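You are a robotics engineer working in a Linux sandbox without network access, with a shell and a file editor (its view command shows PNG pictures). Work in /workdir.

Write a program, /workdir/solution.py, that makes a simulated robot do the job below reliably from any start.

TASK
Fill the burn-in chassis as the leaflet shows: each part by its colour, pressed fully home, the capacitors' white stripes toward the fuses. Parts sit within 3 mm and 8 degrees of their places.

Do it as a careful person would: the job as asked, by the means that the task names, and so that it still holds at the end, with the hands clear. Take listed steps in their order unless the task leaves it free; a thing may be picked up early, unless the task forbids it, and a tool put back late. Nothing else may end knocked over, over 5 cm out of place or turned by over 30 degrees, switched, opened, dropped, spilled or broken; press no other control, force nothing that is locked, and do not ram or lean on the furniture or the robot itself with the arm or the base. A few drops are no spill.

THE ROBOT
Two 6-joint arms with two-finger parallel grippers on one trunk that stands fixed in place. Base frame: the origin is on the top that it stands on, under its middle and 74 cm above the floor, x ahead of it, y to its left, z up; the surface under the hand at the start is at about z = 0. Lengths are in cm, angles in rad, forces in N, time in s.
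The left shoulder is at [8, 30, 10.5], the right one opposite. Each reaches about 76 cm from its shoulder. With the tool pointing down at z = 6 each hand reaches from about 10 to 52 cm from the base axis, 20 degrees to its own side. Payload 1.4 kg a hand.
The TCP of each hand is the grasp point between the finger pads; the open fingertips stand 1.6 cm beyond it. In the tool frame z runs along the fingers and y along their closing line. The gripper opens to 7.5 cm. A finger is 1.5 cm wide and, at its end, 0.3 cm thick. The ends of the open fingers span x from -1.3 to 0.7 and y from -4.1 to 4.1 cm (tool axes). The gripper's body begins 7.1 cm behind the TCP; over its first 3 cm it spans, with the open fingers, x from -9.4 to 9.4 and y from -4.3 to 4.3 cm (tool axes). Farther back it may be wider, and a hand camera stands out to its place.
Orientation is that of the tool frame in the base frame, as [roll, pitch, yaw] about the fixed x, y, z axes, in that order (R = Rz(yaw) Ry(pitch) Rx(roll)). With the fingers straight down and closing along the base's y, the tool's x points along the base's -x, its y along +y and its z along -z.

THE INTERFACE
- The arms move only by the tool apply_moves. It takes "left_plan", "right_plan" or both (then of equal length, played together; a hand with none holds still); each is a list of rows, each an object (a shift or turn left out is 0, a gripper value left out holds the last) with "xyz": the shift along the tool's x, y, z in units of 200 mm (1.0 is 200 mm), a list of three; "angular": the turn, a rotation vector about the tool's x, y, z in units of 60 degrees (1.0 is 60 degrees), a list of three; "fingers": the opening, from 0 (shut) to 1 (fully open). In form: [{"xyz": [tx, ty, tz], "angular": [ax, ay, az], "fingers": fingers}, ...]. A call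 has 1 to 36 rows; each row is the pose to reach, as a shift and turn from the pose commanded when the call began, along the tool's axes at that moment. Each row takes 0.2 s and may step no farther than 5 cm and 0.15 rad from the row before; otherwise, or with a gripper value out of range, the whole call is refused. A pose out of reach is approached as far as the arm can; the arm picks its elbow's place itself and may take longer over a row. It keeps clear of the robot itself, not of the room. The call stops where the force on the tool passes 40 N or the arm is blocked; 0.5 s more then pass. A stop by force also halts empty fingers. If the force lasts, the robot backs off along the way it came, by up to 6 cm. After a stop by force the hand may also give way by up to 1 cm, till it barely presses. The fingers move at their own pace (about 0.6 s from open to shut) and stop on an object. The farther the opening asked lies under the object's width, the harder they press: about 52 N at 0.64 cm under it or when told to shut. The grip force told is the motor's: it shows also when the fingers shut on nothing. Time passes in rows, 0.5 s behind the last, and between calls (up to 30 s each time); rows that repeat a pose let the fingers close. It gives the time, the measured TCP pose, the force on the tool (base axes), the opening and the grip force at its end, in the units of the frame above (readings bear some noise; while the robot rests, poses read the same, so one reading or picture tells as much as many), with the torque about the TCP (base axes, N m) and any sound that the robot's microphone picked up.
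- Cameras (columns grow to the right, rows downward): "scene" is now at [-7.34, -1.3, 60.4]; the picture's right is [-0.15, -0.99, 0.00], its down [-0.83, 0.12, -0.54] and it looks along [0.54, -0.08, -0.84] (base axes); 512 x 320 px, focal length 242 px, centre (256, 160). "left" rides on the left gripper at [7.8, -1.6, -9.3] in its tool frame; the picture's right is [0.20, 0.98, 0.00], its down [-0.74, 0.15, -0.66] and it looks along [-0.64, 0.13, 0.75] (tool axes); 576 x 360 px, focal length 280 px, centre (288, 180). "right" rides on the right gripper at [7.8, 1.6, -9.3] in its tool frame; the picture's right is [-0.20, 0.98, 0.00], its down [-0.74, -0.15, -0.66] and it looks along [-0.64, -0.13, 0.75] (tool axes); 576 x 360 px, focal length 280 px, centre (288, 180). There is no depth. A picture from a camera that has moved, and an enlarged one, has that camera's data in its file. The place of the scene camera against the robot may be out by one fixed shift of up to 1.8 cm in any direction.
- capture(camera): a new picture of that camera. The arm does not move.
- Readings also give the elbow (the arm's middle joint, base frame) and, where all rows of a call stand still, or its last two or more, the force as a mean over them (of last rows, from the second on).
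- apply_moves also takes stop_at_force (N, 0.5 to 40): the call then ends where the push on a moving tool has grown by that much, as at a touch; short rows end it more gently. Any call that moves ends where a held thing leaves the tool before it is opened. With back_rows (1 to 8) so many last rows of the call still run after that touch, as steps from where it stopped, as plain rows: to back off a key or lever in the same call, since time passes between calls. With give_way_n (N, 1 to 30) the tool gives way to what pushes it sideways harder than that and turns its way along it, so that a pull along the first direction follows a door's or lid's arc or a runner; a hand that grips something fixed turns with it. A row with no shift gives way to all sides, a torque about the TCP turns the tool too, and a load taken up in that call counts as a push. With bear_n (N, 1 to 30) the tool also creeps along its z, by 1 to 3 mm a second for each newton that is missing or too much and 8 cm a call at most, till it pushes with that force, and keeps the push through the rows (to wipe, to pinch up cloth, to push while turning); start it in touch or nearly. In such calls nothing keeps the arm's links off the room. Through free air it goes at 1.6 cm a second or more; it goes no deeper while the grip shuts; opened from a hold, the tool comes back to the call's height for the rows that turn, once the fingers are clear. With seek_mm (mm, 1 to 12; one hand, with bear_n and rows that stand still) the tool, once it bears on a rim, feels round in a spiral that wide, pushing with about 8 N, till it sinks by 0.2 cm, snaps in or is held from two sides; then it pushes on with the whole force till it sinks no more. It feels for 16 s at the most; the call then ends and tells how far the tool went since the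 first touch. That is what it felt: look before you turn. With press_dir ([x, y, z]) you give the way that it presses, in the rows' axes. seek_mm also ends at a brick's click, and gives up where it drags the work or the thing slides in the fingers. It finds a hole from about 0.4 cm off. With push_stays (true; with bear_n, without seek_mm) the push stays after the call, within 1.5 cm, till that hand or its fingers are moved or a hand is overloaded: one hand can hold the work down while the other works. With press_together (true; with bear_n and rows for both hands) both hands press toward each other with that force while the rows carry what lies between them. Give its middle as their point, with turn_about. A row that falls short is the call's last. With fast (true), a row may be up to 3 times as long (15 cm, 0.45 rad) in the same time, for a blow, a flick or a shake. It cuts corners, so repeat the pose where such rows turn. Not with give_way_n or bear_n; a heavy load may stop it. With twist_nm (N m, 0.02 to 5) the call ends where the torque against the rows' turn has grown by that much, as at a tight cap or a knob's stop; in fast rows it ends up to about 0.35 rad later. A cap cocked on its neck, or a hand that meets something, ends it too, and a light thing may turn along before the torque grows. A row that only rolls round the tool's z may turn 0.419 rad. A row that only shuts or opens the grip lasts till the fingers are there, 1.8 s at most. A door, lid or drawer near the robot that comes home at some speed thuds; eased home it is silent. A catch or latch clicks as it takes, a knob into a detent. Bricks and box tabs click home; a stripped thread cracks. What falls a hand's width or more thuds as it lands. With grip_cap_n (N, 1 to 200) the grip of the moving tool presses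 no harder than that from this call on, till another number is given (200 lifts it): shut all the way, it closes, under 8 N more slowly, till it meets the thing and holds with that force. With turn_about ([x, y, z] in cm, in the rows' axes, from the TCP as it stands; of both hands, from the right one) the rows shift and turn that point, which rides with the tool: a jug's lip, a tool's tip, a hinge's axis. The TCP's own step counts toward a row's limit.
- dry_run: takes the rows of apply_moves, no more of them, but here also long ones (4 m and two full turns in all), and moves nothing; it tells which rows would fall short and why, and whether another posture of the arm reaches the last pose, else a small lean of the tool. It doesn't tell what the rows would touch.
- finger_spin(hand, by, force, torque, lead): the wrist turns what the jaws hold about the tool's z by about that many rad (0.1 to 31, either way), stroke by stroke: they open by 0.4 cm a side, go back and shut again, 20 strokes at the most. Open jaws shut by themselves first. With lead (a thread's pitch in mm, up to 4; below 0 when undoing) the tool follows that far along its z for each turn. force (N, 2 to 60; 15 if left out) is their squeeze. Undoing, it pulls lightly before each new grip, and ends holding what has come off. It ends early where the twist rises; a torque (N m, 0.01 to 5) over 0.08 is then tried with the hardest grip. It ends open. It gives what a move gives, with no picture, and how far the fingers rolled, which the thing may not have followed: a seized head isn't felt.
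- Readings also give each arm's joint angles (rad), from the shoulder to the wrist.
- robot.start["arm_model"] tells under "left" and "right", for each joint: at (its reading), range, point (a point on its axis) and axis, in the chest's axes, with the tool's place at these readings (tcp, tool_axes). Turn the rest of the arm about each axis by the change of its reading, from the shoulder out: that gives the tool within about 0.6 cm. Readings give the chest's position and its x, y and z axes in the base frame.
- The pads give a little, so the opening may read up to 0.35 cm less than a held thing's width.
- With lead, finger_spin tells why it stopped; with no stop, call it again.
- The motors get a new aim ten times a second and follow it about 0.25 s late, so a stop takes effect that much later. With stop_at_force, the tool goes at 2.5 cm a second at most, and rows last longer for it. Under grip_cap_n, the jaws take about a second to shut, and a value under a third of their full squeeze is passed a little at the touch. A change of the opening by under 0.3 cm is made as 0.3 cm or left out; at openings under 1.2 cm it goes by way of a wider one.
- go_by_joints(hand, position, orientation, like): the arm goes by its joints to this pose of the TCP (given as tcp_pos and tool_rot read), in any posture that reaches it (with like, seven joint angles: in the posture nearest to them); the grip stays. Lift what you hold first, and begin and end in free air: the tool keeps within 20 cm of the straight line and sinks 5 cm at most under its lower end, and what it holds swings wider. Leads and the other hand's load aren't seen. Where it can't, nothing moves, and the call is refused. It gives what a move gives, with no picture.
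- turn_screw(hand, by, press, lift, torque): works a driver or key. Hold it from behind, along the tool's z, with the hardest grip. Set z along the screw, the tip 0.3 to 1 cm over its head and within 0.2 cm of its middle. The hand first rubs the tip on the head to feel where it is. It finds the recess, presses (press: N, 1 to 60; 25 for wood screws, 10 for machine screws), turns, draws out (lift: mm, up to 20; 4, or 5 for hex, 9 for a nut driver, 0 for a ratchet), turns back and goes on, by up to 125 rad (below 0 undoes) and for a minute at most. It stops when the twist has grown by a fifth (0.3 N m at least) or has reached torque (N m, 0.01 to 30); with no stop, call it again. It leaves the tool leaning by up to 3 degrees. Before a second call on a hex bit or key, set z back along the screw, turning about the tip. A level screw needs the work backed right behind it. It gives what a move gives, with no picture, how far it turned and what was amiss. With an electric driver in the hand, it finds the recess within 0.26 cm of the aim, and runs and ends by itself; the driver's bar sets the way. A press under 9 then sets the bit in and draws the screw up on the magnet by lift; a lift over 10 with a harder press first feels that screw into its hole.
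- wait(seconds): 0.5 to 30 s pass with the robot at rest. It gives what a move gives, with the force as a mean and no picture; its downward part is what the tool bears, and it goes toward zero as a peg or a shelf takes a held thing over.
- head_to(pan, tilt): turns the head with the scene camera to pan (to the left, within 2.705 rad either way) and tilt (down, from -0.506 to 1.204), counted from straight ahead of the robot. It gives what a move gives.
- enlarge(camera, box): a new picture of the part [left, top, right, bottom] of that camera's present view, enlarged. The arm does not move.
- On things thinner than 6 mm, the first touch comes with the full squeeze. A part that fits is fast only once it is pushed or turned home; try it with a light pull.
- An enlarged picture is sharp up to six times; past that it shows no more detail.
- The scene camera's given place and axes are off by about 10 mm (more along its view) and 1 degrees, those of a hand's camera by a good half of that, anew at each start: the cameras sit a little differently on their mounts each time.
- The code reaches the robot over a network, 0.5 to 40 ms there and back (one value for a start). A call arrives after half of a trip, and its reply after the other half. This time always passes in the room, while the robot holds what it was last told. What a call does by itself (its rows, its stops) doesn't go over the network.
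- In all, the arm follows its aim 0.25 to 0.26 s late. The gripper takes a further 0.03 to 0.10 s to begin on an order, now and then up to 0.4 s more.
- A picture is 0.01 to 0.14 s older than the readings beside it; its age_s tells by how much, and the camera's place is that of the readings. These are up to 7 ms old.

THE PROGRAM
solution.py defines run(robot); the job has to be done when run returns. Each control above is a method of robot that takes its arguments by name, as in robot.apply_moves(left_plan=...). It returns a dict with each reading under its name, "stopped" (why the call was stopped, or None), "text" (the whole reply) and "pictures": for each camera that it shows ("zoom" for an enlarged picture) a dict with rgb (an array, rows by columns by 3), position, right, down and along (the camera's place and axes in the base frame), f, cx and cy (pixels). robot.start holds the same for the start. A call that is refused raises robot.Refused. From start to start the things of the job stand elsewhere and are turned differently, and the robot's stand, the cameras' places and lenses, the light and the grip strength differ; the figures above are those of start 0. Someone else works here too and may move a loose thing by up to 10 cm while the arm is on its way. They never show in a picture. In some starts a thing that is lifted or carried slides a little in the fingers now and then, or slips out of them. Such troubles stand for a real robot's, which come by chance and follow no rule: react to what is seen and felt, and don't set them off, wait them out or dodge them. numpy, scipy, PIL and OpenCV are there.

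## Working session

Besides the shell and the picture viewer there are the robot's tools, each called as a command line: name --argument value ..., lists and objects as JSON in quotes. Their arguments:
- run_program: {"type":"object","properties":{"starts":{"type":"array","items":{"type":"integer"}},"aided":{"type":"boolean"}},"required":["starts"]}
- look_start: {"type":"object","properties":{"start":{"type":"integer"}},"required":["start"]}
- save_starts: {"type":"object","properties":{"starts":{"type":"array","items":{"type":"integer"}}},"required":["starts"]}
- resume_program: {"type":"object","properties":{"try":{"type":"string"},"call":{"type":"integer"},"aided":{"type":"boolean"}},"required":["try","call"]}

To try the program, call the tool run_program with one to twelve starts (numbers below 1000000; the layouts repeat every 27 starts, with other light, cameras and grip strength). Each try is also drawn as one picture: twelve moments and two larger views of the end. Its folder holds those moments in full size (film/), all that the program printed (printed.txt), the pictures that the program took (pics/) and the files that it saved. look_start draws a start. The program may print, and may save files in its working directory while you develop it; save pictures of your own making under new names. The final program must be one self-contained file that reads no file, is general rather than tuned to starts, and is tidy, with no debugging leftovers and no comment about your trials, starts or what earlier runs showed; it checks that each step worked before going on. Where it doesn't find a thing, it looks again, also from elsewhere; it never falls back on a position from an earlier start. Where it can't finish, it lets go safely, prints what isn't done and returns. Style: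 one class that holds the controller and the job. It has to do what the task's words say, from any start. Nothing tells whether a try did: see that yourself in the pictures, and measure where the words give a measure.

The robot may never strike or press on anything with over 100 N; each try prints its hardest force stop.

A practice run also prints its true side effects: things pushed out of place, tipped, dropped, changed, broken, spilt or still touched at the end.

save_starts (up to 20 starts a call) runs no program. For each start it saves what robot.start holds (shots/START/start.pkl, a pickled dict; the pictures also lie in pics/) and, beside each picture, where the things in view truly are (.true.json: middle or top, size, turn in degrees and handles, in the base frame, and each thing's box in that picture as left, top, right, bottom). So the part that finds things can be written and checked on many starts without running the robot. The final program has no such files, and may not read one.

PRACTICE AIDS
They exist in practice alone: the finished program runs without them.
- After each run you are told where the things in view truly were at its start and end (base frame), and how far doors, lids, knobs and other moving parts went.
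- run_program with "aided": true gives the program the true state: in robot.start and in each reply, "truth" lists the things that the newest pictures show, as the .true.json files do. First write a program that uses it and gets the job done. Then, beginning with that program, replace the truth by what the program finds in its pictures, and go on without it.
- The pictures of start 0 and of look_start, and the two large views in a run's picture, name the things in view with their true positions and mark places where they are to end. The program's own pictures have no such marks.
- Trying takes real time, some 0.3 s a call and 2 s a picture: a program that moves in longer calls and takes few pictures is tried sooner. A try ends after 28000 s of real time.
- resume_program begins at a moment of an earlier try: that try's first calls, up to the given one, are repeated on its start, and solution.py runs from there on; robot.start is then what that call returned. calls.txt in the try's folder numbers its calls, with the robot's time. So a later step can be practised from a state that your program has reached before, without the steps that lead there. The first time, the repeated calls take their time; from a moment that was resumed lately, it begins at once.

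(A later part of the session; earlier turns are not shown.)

View /tmp/a.png

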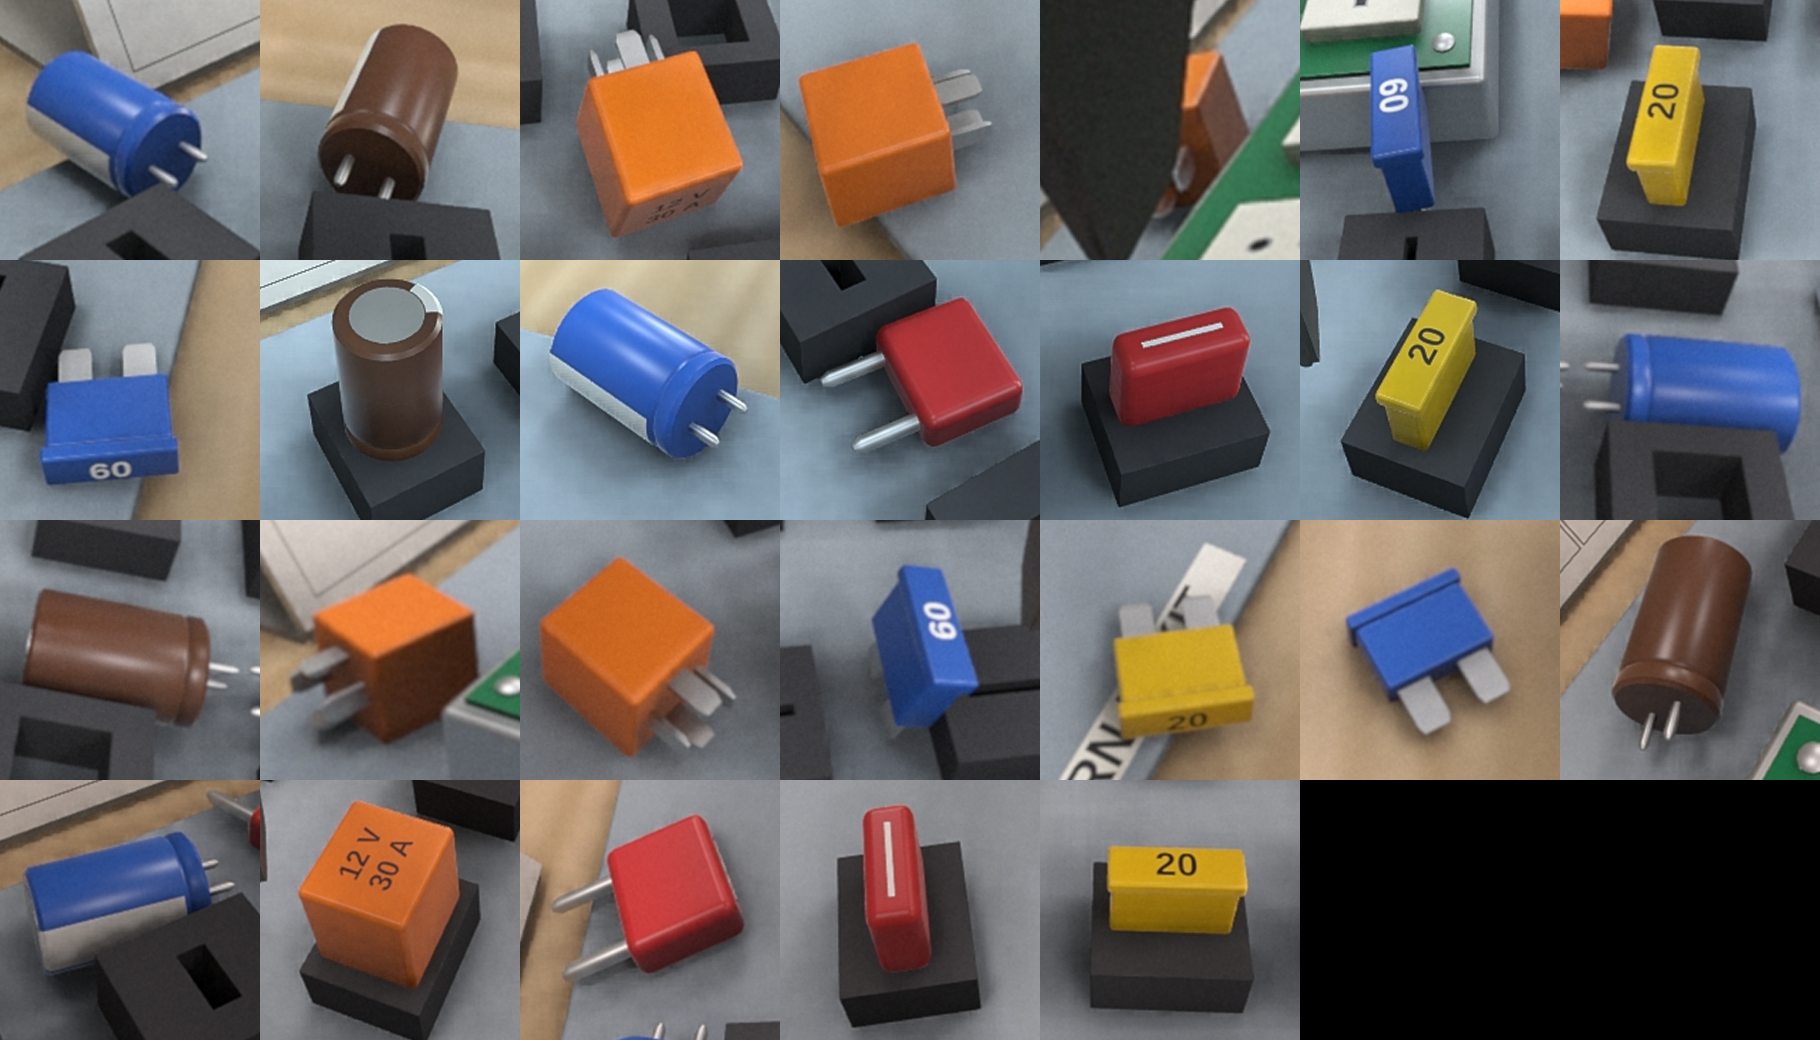

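```bash
cd /workdir && ls -la dev src runs | head -100
```

```text
dev:
total 92
drwxr-xr-x 2 agent agent 4096 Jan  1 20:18 .
drwxr-xr-x 9 agent agent 4096 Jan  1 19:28 ..
-rw-r--r-- 1 agent agent 3052 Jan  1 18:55 base.py
-rw-r--r-- 1 agent agent 5490 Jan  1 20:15 ctl.py
-rw-r--r-- 1 agent agent  805 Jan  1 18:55 e1.py
-rw-r--r-- 1 agent agent 3329 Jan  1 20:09 e10.py
-rw-r--r-- 1 agent agent 1489 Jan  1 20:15 e11.py
-rw-r--r-- 1 agent agent  204 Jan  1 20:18 e12.py
-rw-r--r-- 1 agent agent 1090 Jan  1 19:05 e2.py
-rw-r--r-- 1 agent agent 1196 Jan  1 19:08 e3.py
-rw-r--r-- 1 agent agent  998 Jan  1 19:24 e4.py
-rw-r--r-- 1 agent agent 1585 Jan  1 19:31 e5.py
-rw-r--r-- 1 agent agent 1627 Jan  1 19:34 e6.py
-rw-r--r-- 1 agent agent 1917 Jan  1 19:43 e7.py
-rw-r--r-- 1 agent agent 1579 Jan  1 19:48 e8.py
-rw-r--r-- 1 agent agent 1230 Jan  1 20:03 e9.py
-rw-r--r-- 1 agent agent 2996 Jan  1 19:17 fitcal.py
-rw-r--r-- 1 agent agent 1783 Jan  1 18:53 kin.py
-rwxr-xr-x 1 agent agent  129 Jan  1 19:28 mk.sh
-rw-r--r-- 1 agent agent  957 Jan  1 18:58 mont.py
-rw-r--r-- 1 agent agent 3415 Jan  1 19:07 vis0.py
-rw-r--r-- 1 agent agent 3351 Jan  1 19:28 vis1.py

runs:
total 120
drwxr-xr-x 30 agent agent 4096 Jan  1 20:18 .
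drwxr-xr-x  9 agent agent 4096 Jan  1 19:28 ..
drwxr-xr-x  4 agent agent 4096 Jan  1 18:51 003_start0
drwxr-xr-x  3 agent agent 4096 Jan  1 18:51 004_start3
drwxr-xr-x  4 agent agent 4096 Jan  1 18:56 005_start0
drwxr-xr-x  4 agent agent 4096 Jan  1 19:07 006_start0
drwxr-xr-x  4 agent agent 4096 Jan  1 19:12 007_start0
drwxr-xr-x  4 agent agent 4096 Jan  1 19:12 007_start3
drwxr-xr-x  4 agent agent 4096 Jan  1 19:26 008_start0
drwxr-xr-x  4 agent agent 4096 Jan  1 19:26 008_start7
drwxr-xr-x  4 agent agent 4096 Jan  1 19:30 009_start0
drwxr-xr-x  4 agent agent 4096 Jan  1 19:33 010_start0
drwxr-xr-x  4 agent agent 4096 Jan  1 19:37 011_start0
drwxr-xr-x  4 agent agent 4096 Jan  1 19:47 012_start0
drwxr-xr-x  4 agent agent 4096 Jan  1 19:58 013_start0
drwxr-xr-x  4 agent agent 4096 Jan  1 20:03 014_start0
drwxr-xr-x  4 agent agent 4096 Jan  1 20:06 015_start0
drwxr-xr-x  4 agent agent 4096 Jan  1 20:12 016_start0
drwxr-xr-x  4 agent agent 4096 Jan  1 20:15 017_start10
drwxr-xr-x  4 agent agent 4096 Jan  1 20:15 017_start14
drwxr-xr-x  4 agent agent 4096 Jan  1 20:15 017_start15
drwxr-xr-x  4 agent agent 4096 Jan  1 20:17 017_start16
drwxr-xr-x  4 agent agent 4096 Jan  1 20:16 017_start19
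drwxr-xr-x  4 agent agent 4096 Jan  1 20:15 017_start2
drwxr-xr-x  4 agent agent 4096 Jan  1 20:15 017_start20
drwxr-xr-x  4 agent agent 4096 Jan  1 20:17 017_start23
drwxr-xr-x  4 agent agent 4096 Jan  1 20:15 017_start25
drwxr-xr-x  4 agent agent 4096 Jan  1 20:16 017_start8
drwxr-xr-x  4 agent agent 4096 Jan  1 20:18 018_start0
drwxr-xr-x  4 agent agent 4096 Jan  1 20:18 018_start14

src:
total 8
drwxr-xr-x 2 agent agent 4096 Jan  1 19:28 .
drwxr-xr-x 9 agent agent 4096 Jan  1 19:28 ..
```

```bash
cd /workdir/dev && cat kin.py base.py vis1.py ctl.py mk.sh mont.py
```

```text
import numpy as np, time, pickle, json
import cv2
from scipy.spatial.transform import Rotation as Rot
from scipy.optimize import least_squares
J=[0,1,3,4,5,6]
def rv(v): return cv2.Rodrigues(np.asarray(v,float))[0]
def logr(R): return Rot.from_matrix(R).as_rotvec()
def pose(R=None,p=(0,0,0)):
    T=np.eye(4)
    if R is not None: T[:3,:3]=R
    T[:3,3]=p
    return T
def inv(T): return pose(T[:3,:3].T,-T[:3,:3].T@T[:3,3])
def ortho(M):
    u,_,vt=np.linalg.svd(M); return u@vt
DOWN=np.diag([-1.,1,-1])
def down(yaw=0,pitch=0): return rv([0,0,yaw])@rv([0,-pitch,0])@DOWN
class Kin:
    def __init__(s,start,hand):
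        m=start['arm_model'][hand]
        c=np.array([0,0,10.5])
        s.q0=np.array(m['at'])[J]; s.rng=np.array(m['range'])[J]
        s.pt=np.array(m['point'])[J]+c
        a=np.array(m['axis'])[J]; s.ax=a/np.linalg.norm(a,axis=1)[:,None]
        s.T0=pose(ortho(np.array(m['tool_axes']).T),np.array(m['tcp'])+c)
    def fk(s,q,jac=False):
        R=np.eye(3);p=np.zeros(3);A=[];P=[]
        for i in range(6):
            A.append(R@s.ax[i]);P.append(R@s.pt[i]+p)
            R=R@rv(s.ax[i]*(q[i]-s.q0[i])); p=P[-1]-R@s.pt[i]
        T=pose(R,p)@s.T0
        if not jac: return T
        A=np.array(A);P=np.array(P)
        return T,np.vstack([np.cross(A,T[:3,3]-P).T,A.T]),P
    def ik(s,T,q=None):
        q=np.array(s.q0 if q is None else q,float)
        W=np.array([1,1,1,20,20,20.])
        for it in range(60):
            F,Jm,_=s.fk(q,True)
            e=np.r_[T[:3,3]-F[:3,3],logr(T[:3,:3]@F[:3,:3].T)]*W
            if e@e<1e-6: break
            Jm=Jm*W[:,None]
            d=np.linalg.solve(Jm.T@Jm+np.eye(6)*0.3,Jm.T@e)
            d*=min(1,0.4/np.abs(d).max())
            q=np.clip(q+d,s.rng[:,0],s.rng[:,1])
        return q,np.linalg.norm(e)
class Bot:
    def __init__(s,robot):
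        s.r=robot; s.last=robot.start; s.log=[]
        st=robot.start if 'arm_model' in robot.start else pickle.load(open('/workdir/shots/0/start.pkl','rb'))
        s.k={h:Kin(st,h) for h in('left','right')}
        s.cmd={h:s.T(h) for h in s.k}
    def T(s,h): return pose(Rot.from_euler('xyz',s.last[h+'_tool_rot']).as_matrix(),s.last[h+'_tcp_pos'])
    def q(s,h): return np.array(s.last[h+'_joint angles'])[J]
    def F(s,h): return np.array(s.last[h+'_wrist_force'])
    def note(s,kind,r,**kw):
        s.log.append(dict(kind=kind,r=r,state={k:v for k,v in s.last.items() if k not in('pictures','text','truth')},cmd={h:s.cmd[h].copy() for h in s.cmd},**kw))
    def jgo(s,h,T,like=None):
        kw={} if like is None else dict(like=list(like))
        r=s.r.go_by_joints(hand=h,position=[float(x) for x in T[:3,3]],orientation=[float(x) for x in Rot.from_matrix(T[:3,:3]).as_euler('xyz')],**kw)
        s.last=r; s.cmd[h]=T.copy(); s.note('jgo',r,h=h); return r
    def path(s,h,Ts,fingers=None,**kw):
        Ci=inv(s.cmd[h]); rows=[]
        for i,T in enumerate(Ts):
            D=Ci@T; row=dict(xyz=(D[:3,3]/20).tolist(),angular=(logr(D[:3,:3])/(np.pi/3)).tolist())
            if fingers is not None: row['fingers']=float(fingers)
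            rows.append(row)
        r=s.r.apply_moves(**{h+'_plan':rows},**kw)
        s.last=r; s.cmd[h]=Ts[-1].copy()
        if r['stopped']: print('STOP',r['stopped']); s.cmd[h]=s.T(h)
        s.note('move',r,h=h,kw=kw); return r
    def go(s,h,T,fingers=None,step=3.,hold=1,**kw):
        C=s.cmd[h]; w=logr(C[:3,:3].T@T[:3,:3]); d=T[:3,3]-C[:3,3]
        n=max(1,int(np.ceil(max(np.linalg.norm(d)/step,np.linalg.norm(w)/.13))))
        Ts=[pose(C[:3,:3]@rv(w*i/n),C[:3,3]+d*i/n) for i in range(1,n+1)]+[T]*hold
        for i in range(0,len(Ts),36):
            r=s.path(h,Ts[i:i+36],fingers,**kw)
            if r['stopped']: break
        return r
    def grip(s,h,f,**kw): return s.path(h,[s.cmd[h]],f,**kw)
    def cap(s,c,tag=''):
        r=s.r.capture(camera=c); s.note('pic',r,cam=c,tag=tag); return r['pictures'][c]
    def zoom(s,c,box,tag=''):
        r=s.r.enlarge(camera=c,box=[float(b) for b in box]); s.note('pic',r,cam=c,tag=tag); return r['pictures']['zoom']
    def head(s,pan,tilt):
        s.last=s.r.head_to(pan=pan,tilt=tilt)
    def zat(s,c,pic,P,k,tag=''):
        d=np.array(P)-pic['position']; z=d@pic['along']
        u=pic['cx']+pic['f']*(d@pic['right'])/z; v=pic['cy']+pic['f']*(d@pic['down'])/z
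        H,W=pic['rgb'].shape[:2]; w=W/k/2; hh=H/k/2
        u=np.clip(u,w,W-w); v=np.clip(v,hh,H-hh)
        return s.zoom(c,[u-w,v-hh,u+w,v+hh],tag)
    def show(s,h,tag=''):
        T=s.T(h); C=s.cmd[h]
        print(tag,h,'t',s.last['time_s'],'p',T[:3,3].round(2),'dp',(T[:3,3]-C[:3,3]).round(2),'dr',np.degrees(logr(T[:3,:3]@C[:3,:3].T)).round(1),'F',s.F(h),'w',s.last[h+'_width'],s.last[h+'_grasp_force'])
    def save(s): pickle.dump(s.log,open('log.pkl','wb'))
def run(robot):
    b=Bot(robot)
    try: job(b)
    finally: b.save()
def camT(p): return pose(ortho(np.array([p['right'],p['down'],p['along']]).T),p['position'])
def proj(p,C,P):
    c=(np.asarray(P)-C[:3,3])@C[:3,:3]
    return np.stack([p['cx']-.5+p['f']*c[...,0]/c[...,2],p['cy']-.5+p['f']*c[...,1]/c[...,2]],-1)
def back(p,C,uv,z):
    uv=np.asarray(uv,float); d=np.stack([(uv[...,0]+.5-p['cx'])/p['f'],(uv[...,1]+.5-p['cy'])/p['f'],np.ones(uv.shape[:-1])],-1)@C[:3,:3].T
    return C[:3,3]+d*((z-C[2,3])/d[...,2])[...,None]
def rect(p,C,c,z,hx,hy,s):
    X,Y=np.meshgrid(c[0]+hx-np.arange(int(2*hx*s))/s,c[1]+hy-np.arange(int(2*hy*s))/s,indexing='ij')
    uv=proj(p,C,np.stack([X,Y,X*0+z],-1)).astype(np.float32)
    return cv2.remap(p['rgb'],uv[...,0],uv[...,1],cv2.INTER_CUBIC)
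def pics(run):
    L=pickle.load(open(f'/workdir/runs/{run}/log.pkl','rb')); out=[]
    for e in L:
        if e['kind']=='pic':
            p=dict(list(e['r']['pictures'].values())[0]); p.update(cam=e['cam'],tag=e['tag'],state=e['state'],cmd=e['cmd'],truth=e['r'].get('truth')); out.append(p)
    return out
def holes(p):
    g=p['rgb'].min(2).astype(np.float32)
    k=cv2.getStructuringElement(cv2.MORPH_ELLIPSE,(21,21))
    bg=cv2.morphologyEx(cv2.GaussianBlur(g,(0,0),.7),cv2.MORPH_CLOSE,k)
    m=((g<bg*.6)&(bg>90)).astype(np.uint8)
    n,lab,st,cen=cv2.connectedComponentsWithStats(m)
    out=[]
    for i in range(1,n):
        x,y,w,h,a=st[i]
        if a<4 or a>900 or x<4 or y<4 or x+w>g.shape[1]-4 or y+h>g.shape[0]-4: continue
        sl=np.s_[y-4:y+h+4,x-4:x+w+4]
        mm=(lab[sl]==i).astype(np.uint8); d1=cv2.dilate(mm,np.ones((3,3))); d2=cv2.dilate(mm,np.ones((5,5)))
        ring=(d2>0)&(d1==0)
        c=p['rgb'][sl][ring].astype(float); 
        if np.percentile(c.min(1),15)<.72*np.median(c.max(1)): continue
        wht=np.median(g[sl][ring]); blk=np.percentile(g[sl][mm>0],30)
        wgt=np.clip((wht*.9-g[sl])/(wht*.9-blk),0,1)*d1
        yy,xx=np.mgrid[sl]
        out.append(((wgt*xx).sum()/wgt.sum(),(wgt*yy).sum()/wgt.sum(),wgt.sum()))
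    return np.array(out).reshape(-1,3)
def hole_model():
    H=[]
    for y in (10.8,5.4,0,-5.4):
        H+=[(5.4+.5,y),(5.4-.5,y),(-5.2,y+.8),(-5.2,y-.8)]
    for y in (8.1,2.7,-2.7): H+=[(.75,y),(-.75,y),(0,y+.8),(0,y-.8)]
    for x in (5.4,0): H+=[(x,-10.8+.95),(x,-10.8-.95)]
    return np.array([(x,y,4.2) for x,y in H])
def upd(C,v): return pose(rv(v[3:])@C[:3,:3],C[:3,3]+v[:3])
def pnp(p,org,C=None,H=None):
    H=(hole_model() if H is None else H)+[org[0],org[1],0]; C=camT(p) if C is None else C
    h=holes(p); X=back(p,C,h[:,:2],4.2)[:,:2]
    best=(-1,)
    for a in np.radians(np.arange(-8,9,1.)):
      for sc in (.9,.95,1,1.05,1.1):
        c0=np.array(org[:2]); Y=(X-c0)@rv([0,0,a])[:2,:2].T*sc+c0
        D=(H[None,:,:2]-Y[:,None]).reshape(-1,2); D=D[np.linalg.norm(D,axis=1)<3.5]
        s=(np.linalg.norm(D[:,None]-D[None],axis=2)<.3).sum(1)
        if s.max()>best[0]: best=(s.max(),Y+D[s.argmax()])
    d=np.linalg.norm(best[1][:,None]-H[None,:,:2],axis=2); j=d.argmin(1); i=np.where(d.min(1)<.35)[0]; j=j[i]
    for it in range(3):
        r=least_squares(lambda v:(proj(p,upd(C,v),H[j])-h[i,:2]).ravel(),np.zeros(6),loss='cauchy',f_scale=[2,.5,.3][it])
        C=upd(C,r.x); d=np.linalg.norm(h[:,None,:2]-proj(p,C,H)[None],axis=2); i=np.where(d.min(1)<[3,1.5,1][it])[0]; j=d.argmin(1)[i]
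    return C,h[i,:2],j,np.sqrt((d.min(1)[i]**2).mean())
BAND=np.array([7,22,17,16,11,15])*1e-3
PLAY=np.array([3.7,1.4,.6,1.8,2.,4.])*1e-3
np.set_printoptions(suppress=True,linewidth=200,precision=2)
class Ctl(Bot):
    def __init__(s,robot):
        super().__init__(robot)
        s.out=open('out.txt','w')
        s.qc={h:s.qr(h) for h in s.k}; s.cal={h:np.zeros(24) for h in s.k}; s.obs={h:[] for h in s.k}; s.M={}; s.M0={}
        s.org=None
    def say(s,*a): print(*a,file=s.out,flush=True)
    def qr(s,h): return s.k[h].ik(s.T(h),s.q(h))[0]
    def sat(s,h): return np.clip((s.qc[h]-s.qr(h))/BAND,-1,1)
    def model(s,h,q,sat=0,v=None):
        v=s.cal[h] if v is None else v
        return pose(rv(v[15:18]),v[12:15])@s.k[h].fk(q+v[:6]-(PLAY+v[6:12])*sat)@pose(rv(v[21:24]),v[18:21])
    def tool(s,h): return s.model(h,s.qr(h),s.sat(h))
    def solve(s,h,T,q=None):
        v=s.cal[h]; q=s.qr(h) if q is None else q
        q,e=s.k[h].ik(inv(pose(rv(v[15:18]),v[12:15]))@T@inv(pose(rv(v[21:24]),v[18:21])),q+v[:6])
        return q-v[:6],e
    def sync(s,h,T=None):
        T=s.T(h) if T is None else T
        s.jgo(h,T); s.qc[h]=s.k[h].ik(T,s.q(h))[0]
    def play(s,h,qs,fingers=None,**kw):
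        k=s.k[h]; qs=[np.clip(q,k.rng[:,0]+.003,k.rng[:,1]-.003) for q in qs]; rows=[]; a=s.qc[h]
        for q in qs:
            n=1
            while True:
                Ts=[k.fk(a+(q-a)*i/n) for i in range(n+1)]
                if all(np.linalg.norm(A[:3,3]-B[:3,3])<4.7 and np.linalg.norm(logr(A[:3,:3].T@B[:3,:3]))<.143 for A,B in zip(Ts,Ts[1:])): break
                n+=1
            rows+=Ts[1:]; a=q
        for i in range(0,len(rows),36):
            r=s.path(h,rows[i:i+36],fingers,**kw)
            if r['stopped']: s.say('STOP',r['stopped']); s.qc[h]=s.qr(h); return r
        s.qc[h]=a; return r
    def glide(s,h,Ts,fingers=None,step=1.5,hold=1,extra=0,**kw):
        Ts=Ts if isinstance(Ts,list) else [Ts]
        A=s.tool(h); q=s.qr(h); qs=[q]
        for B in Ts:
            w=logr(A[:3,:3].T@B[:3,:3]); d=B[:3,3]-A[:3,3]; n=max(1,int(np.ceil(max(np.linalg.norm(d)/step,np.linalg.norm(w)/.1))))
            for i in range(1,n+1):
                q,e=s.solve(h,pose(A[:3,:3]@rv(w*i/n),A[:3,3]+d*i/n),q); qs.append(q)
            A=B
        if e>.1: s.say('unreachable',e)
        qs=np.array(qs); rows=[]; pos=qs[0].copy(); lead=np.zeros(6)
        for q in qs[1:]:
            mv=np.abs(q-pos)>.002; lead=np.where(mv,np.sign(q-pos)*(BAND+PLAY),lead); pos=np.where(mv,q,pos); rows.append(q+lead+extra)
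        return s.play(h,rows+[rows[-1]]*hold,fingers,**kw)
    def travel(s,h,T,fingers=None):
        q,e=s.solve(h,T)
        if e>.1: s.say('unreachable travel',e)
        return s.play(h,[q+np.sign(q-s.qr(h))*BAND*.8],fingers)
    def err(s,h,T):
        A=s.tool(h); return np.r_[A[:3,3]-T[:3,3],np.degrees(logr(A[:3,:3]@T[:3,:3].T))]
    def fingers(s,h):
        L=[]; M=None; Z=[]
        for f in(1,0):
            s.grip(h,f); s.last=s.r.wait(seconds=.5)
            if M is None: p=s.cap(h); M=inv(s.T(h))@camT(p); aim=(s.T(h)@[.7,0,1.2,1])[:3]
            z=s.zat(h,p,aim,2.2); Z.append((z,s.last[h+'_width'],cv2.GaussianBlur(z['rgb'][...,0].astype(np.float32),(0,0),.8)))
        for i,(z,w,g) in enumerate(Z):
            a=proj(z,M,[[0,-1,1.6],[0,1,1.6]]); d=a[1]-a[0]; up=np.array([d[1],-d[0]])/np.linalg.norm(d)
            thr=(np.percentile(g,3)+np.median(g[:100]))/2
            yx=np.argwhere((g<thr)&(Z[1-i][2]>g*1.5))[:,::-1]
            for X in([[.7,-w/2-.16,1.6],[.7,w/2+.16,1.6]] if i==0 else [[.7,0,1.6]]):
                c=yx[np.linalg.norm(yx-proj(z,M,X),axis=1)<80]; t=c@up; L.append((z,X,c[t>t.max()-3].mean(0)+up*1.5))
        r=least_squares(lambda v:np.r_[np.concatenate([proj(z,upd(M,v),X)-a for z,X,a in L]),v[:3]/.6,v[3:]/.01],np.zeros(6))
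        s.M[h]=upd(M,r.x); s.say('mount',h,r.x,r.fun[:6]); s.grip(h,1)
    def observe(s,h):
        p=s.cap(h,'cal'); C0=s.tool(h)@s.M[h]
        try: C,uv,j,rms=pnp(p,s.org,C0)
        except Exception as e: s.say('pnp fail'); return None
        if len(j)<10 or rms>.3: s.say('pnp poor',len(j),rms); return None
        B=C@inv(s.M[h]); s.say('obs',len(j),s.err(h,B)); s.obs[h].append((s.qr(h),s.sat(h),B))
        sig=np.r_[[.03]*6,[.0015]*6,[.4]*3,[.015]*3,[.15]*3,[.01]*3]
        def f(u):
            o=[]
            for q,sat,B in s.obs[h]:
                A=s.model(h,q,sat,u*sig); o.append(np.r_[A[:3,3]-B[:3,3],logr(A[:3,:3]@B[:3,:3].T)*15]/.04)
            return np.r_[np.concatenate(o),u]
        s.cal[h]=least_squares(f,s.cal[h]/sig,max_nfev=4).x*sig
        return B
    def lean(s,h,P,yaw,tilt):
        az=np.arctan2(P[1]-(30 if h=='left' else -30),P[0]-6)
        return pose(rv(np.array([np.sin(az),-np.cos(az),0])*tilt)@down(yaw),P)
    def calibrate(s,h):
        sg=1 if h=='right' else -1; x,y=s.org
        s.sync(h,pose(down(1.*sg,0),[13,-16*sg,7])); s.fingers(h)
        s.travel(h,s.lean(h,[20,-16*sg,12],.6*sg,.1))
        for dx,dy,z,yaw,tilt in[(-9,-4,12,.5,.1),(-4,-2,9,-.4,.25),(-7,-2,12,.2,.4),(-4,-12,10,1.,.05),(-1,-12,10,1.9,.2),(-7,-7,9,.6,0)]:
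            s.travel(h,s.lean(h,[x+dx,y+dy*sg,z],yaw*sg,tilt)); s.last=s.r.wait(seconds=.5); s.observe(h)
        s.say('cal',s.cal[h])
    def truth(s,name,near,r=None):
        T=[t for t in (r or s.last)['truth'] if name in t['name']]
        if not T: return None
        t=min(T,key=lambda t:np.linalg.norm(np.array(t['centre'])-near)); return t['centre'],t['yaw'],t['tilt']
def run(robot):
    b=Ctl(robot)
    try: job(b)
    finally: b.save()
#!/bin/bash
cd /workdir; cat dev/kin.py dev/base.py dev/vis1.py dev/ctl.py "$@" > solution.py; python3 -m py_compile solution.py
import sys,cv2,numpy as np,glob
def mont(fs,cols,w,out='/tmp/a.png',labels=None):
    ims=[]
    for i,f in enumerate(fs):
        im=cv2.imread(f) if isinstance(f,str) else f
        im=cv2.resize(im,(w,w*5//8),interpolation=cv2.INTER_AREA if im.shape[1]>w else cv2.INTER_CUBIC)
        t=labels[i] if labels else (f.split('/')[-1][:-4] if isinstance(f,str) else str(i))
        cv2.putText(im,t,(3,14),0,.45,(0,0,0),3); cv2.putText(im,t,(3,14),0,.45,(0,255,255),1)
        ims.append(im)
    while len(ims)%cols: ims.append(ims[0]*0)
    cv2.imwrite(out,np.vstack([np.hstack(ims[i:i+cols]) for i in range(0,len(ims),cols)]))
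if __name__=='__main__':
    d=sys.argv[1]; cols=int(sys.argv[2]); w=int(sys.argv[3])
    fs=[f for f in sorted(glob.glob(d+'/pics/*.png')) if not f.split('/')[-1].startswith('000')]
    if len(sys.argv)>4: fs=eval('fs['+sys.argv[4]+']') if ':' in sys.argv[4] else [fs[int(i)] for i in sys.argv[4].split(',')]
    mont(fs,cols,w)
```

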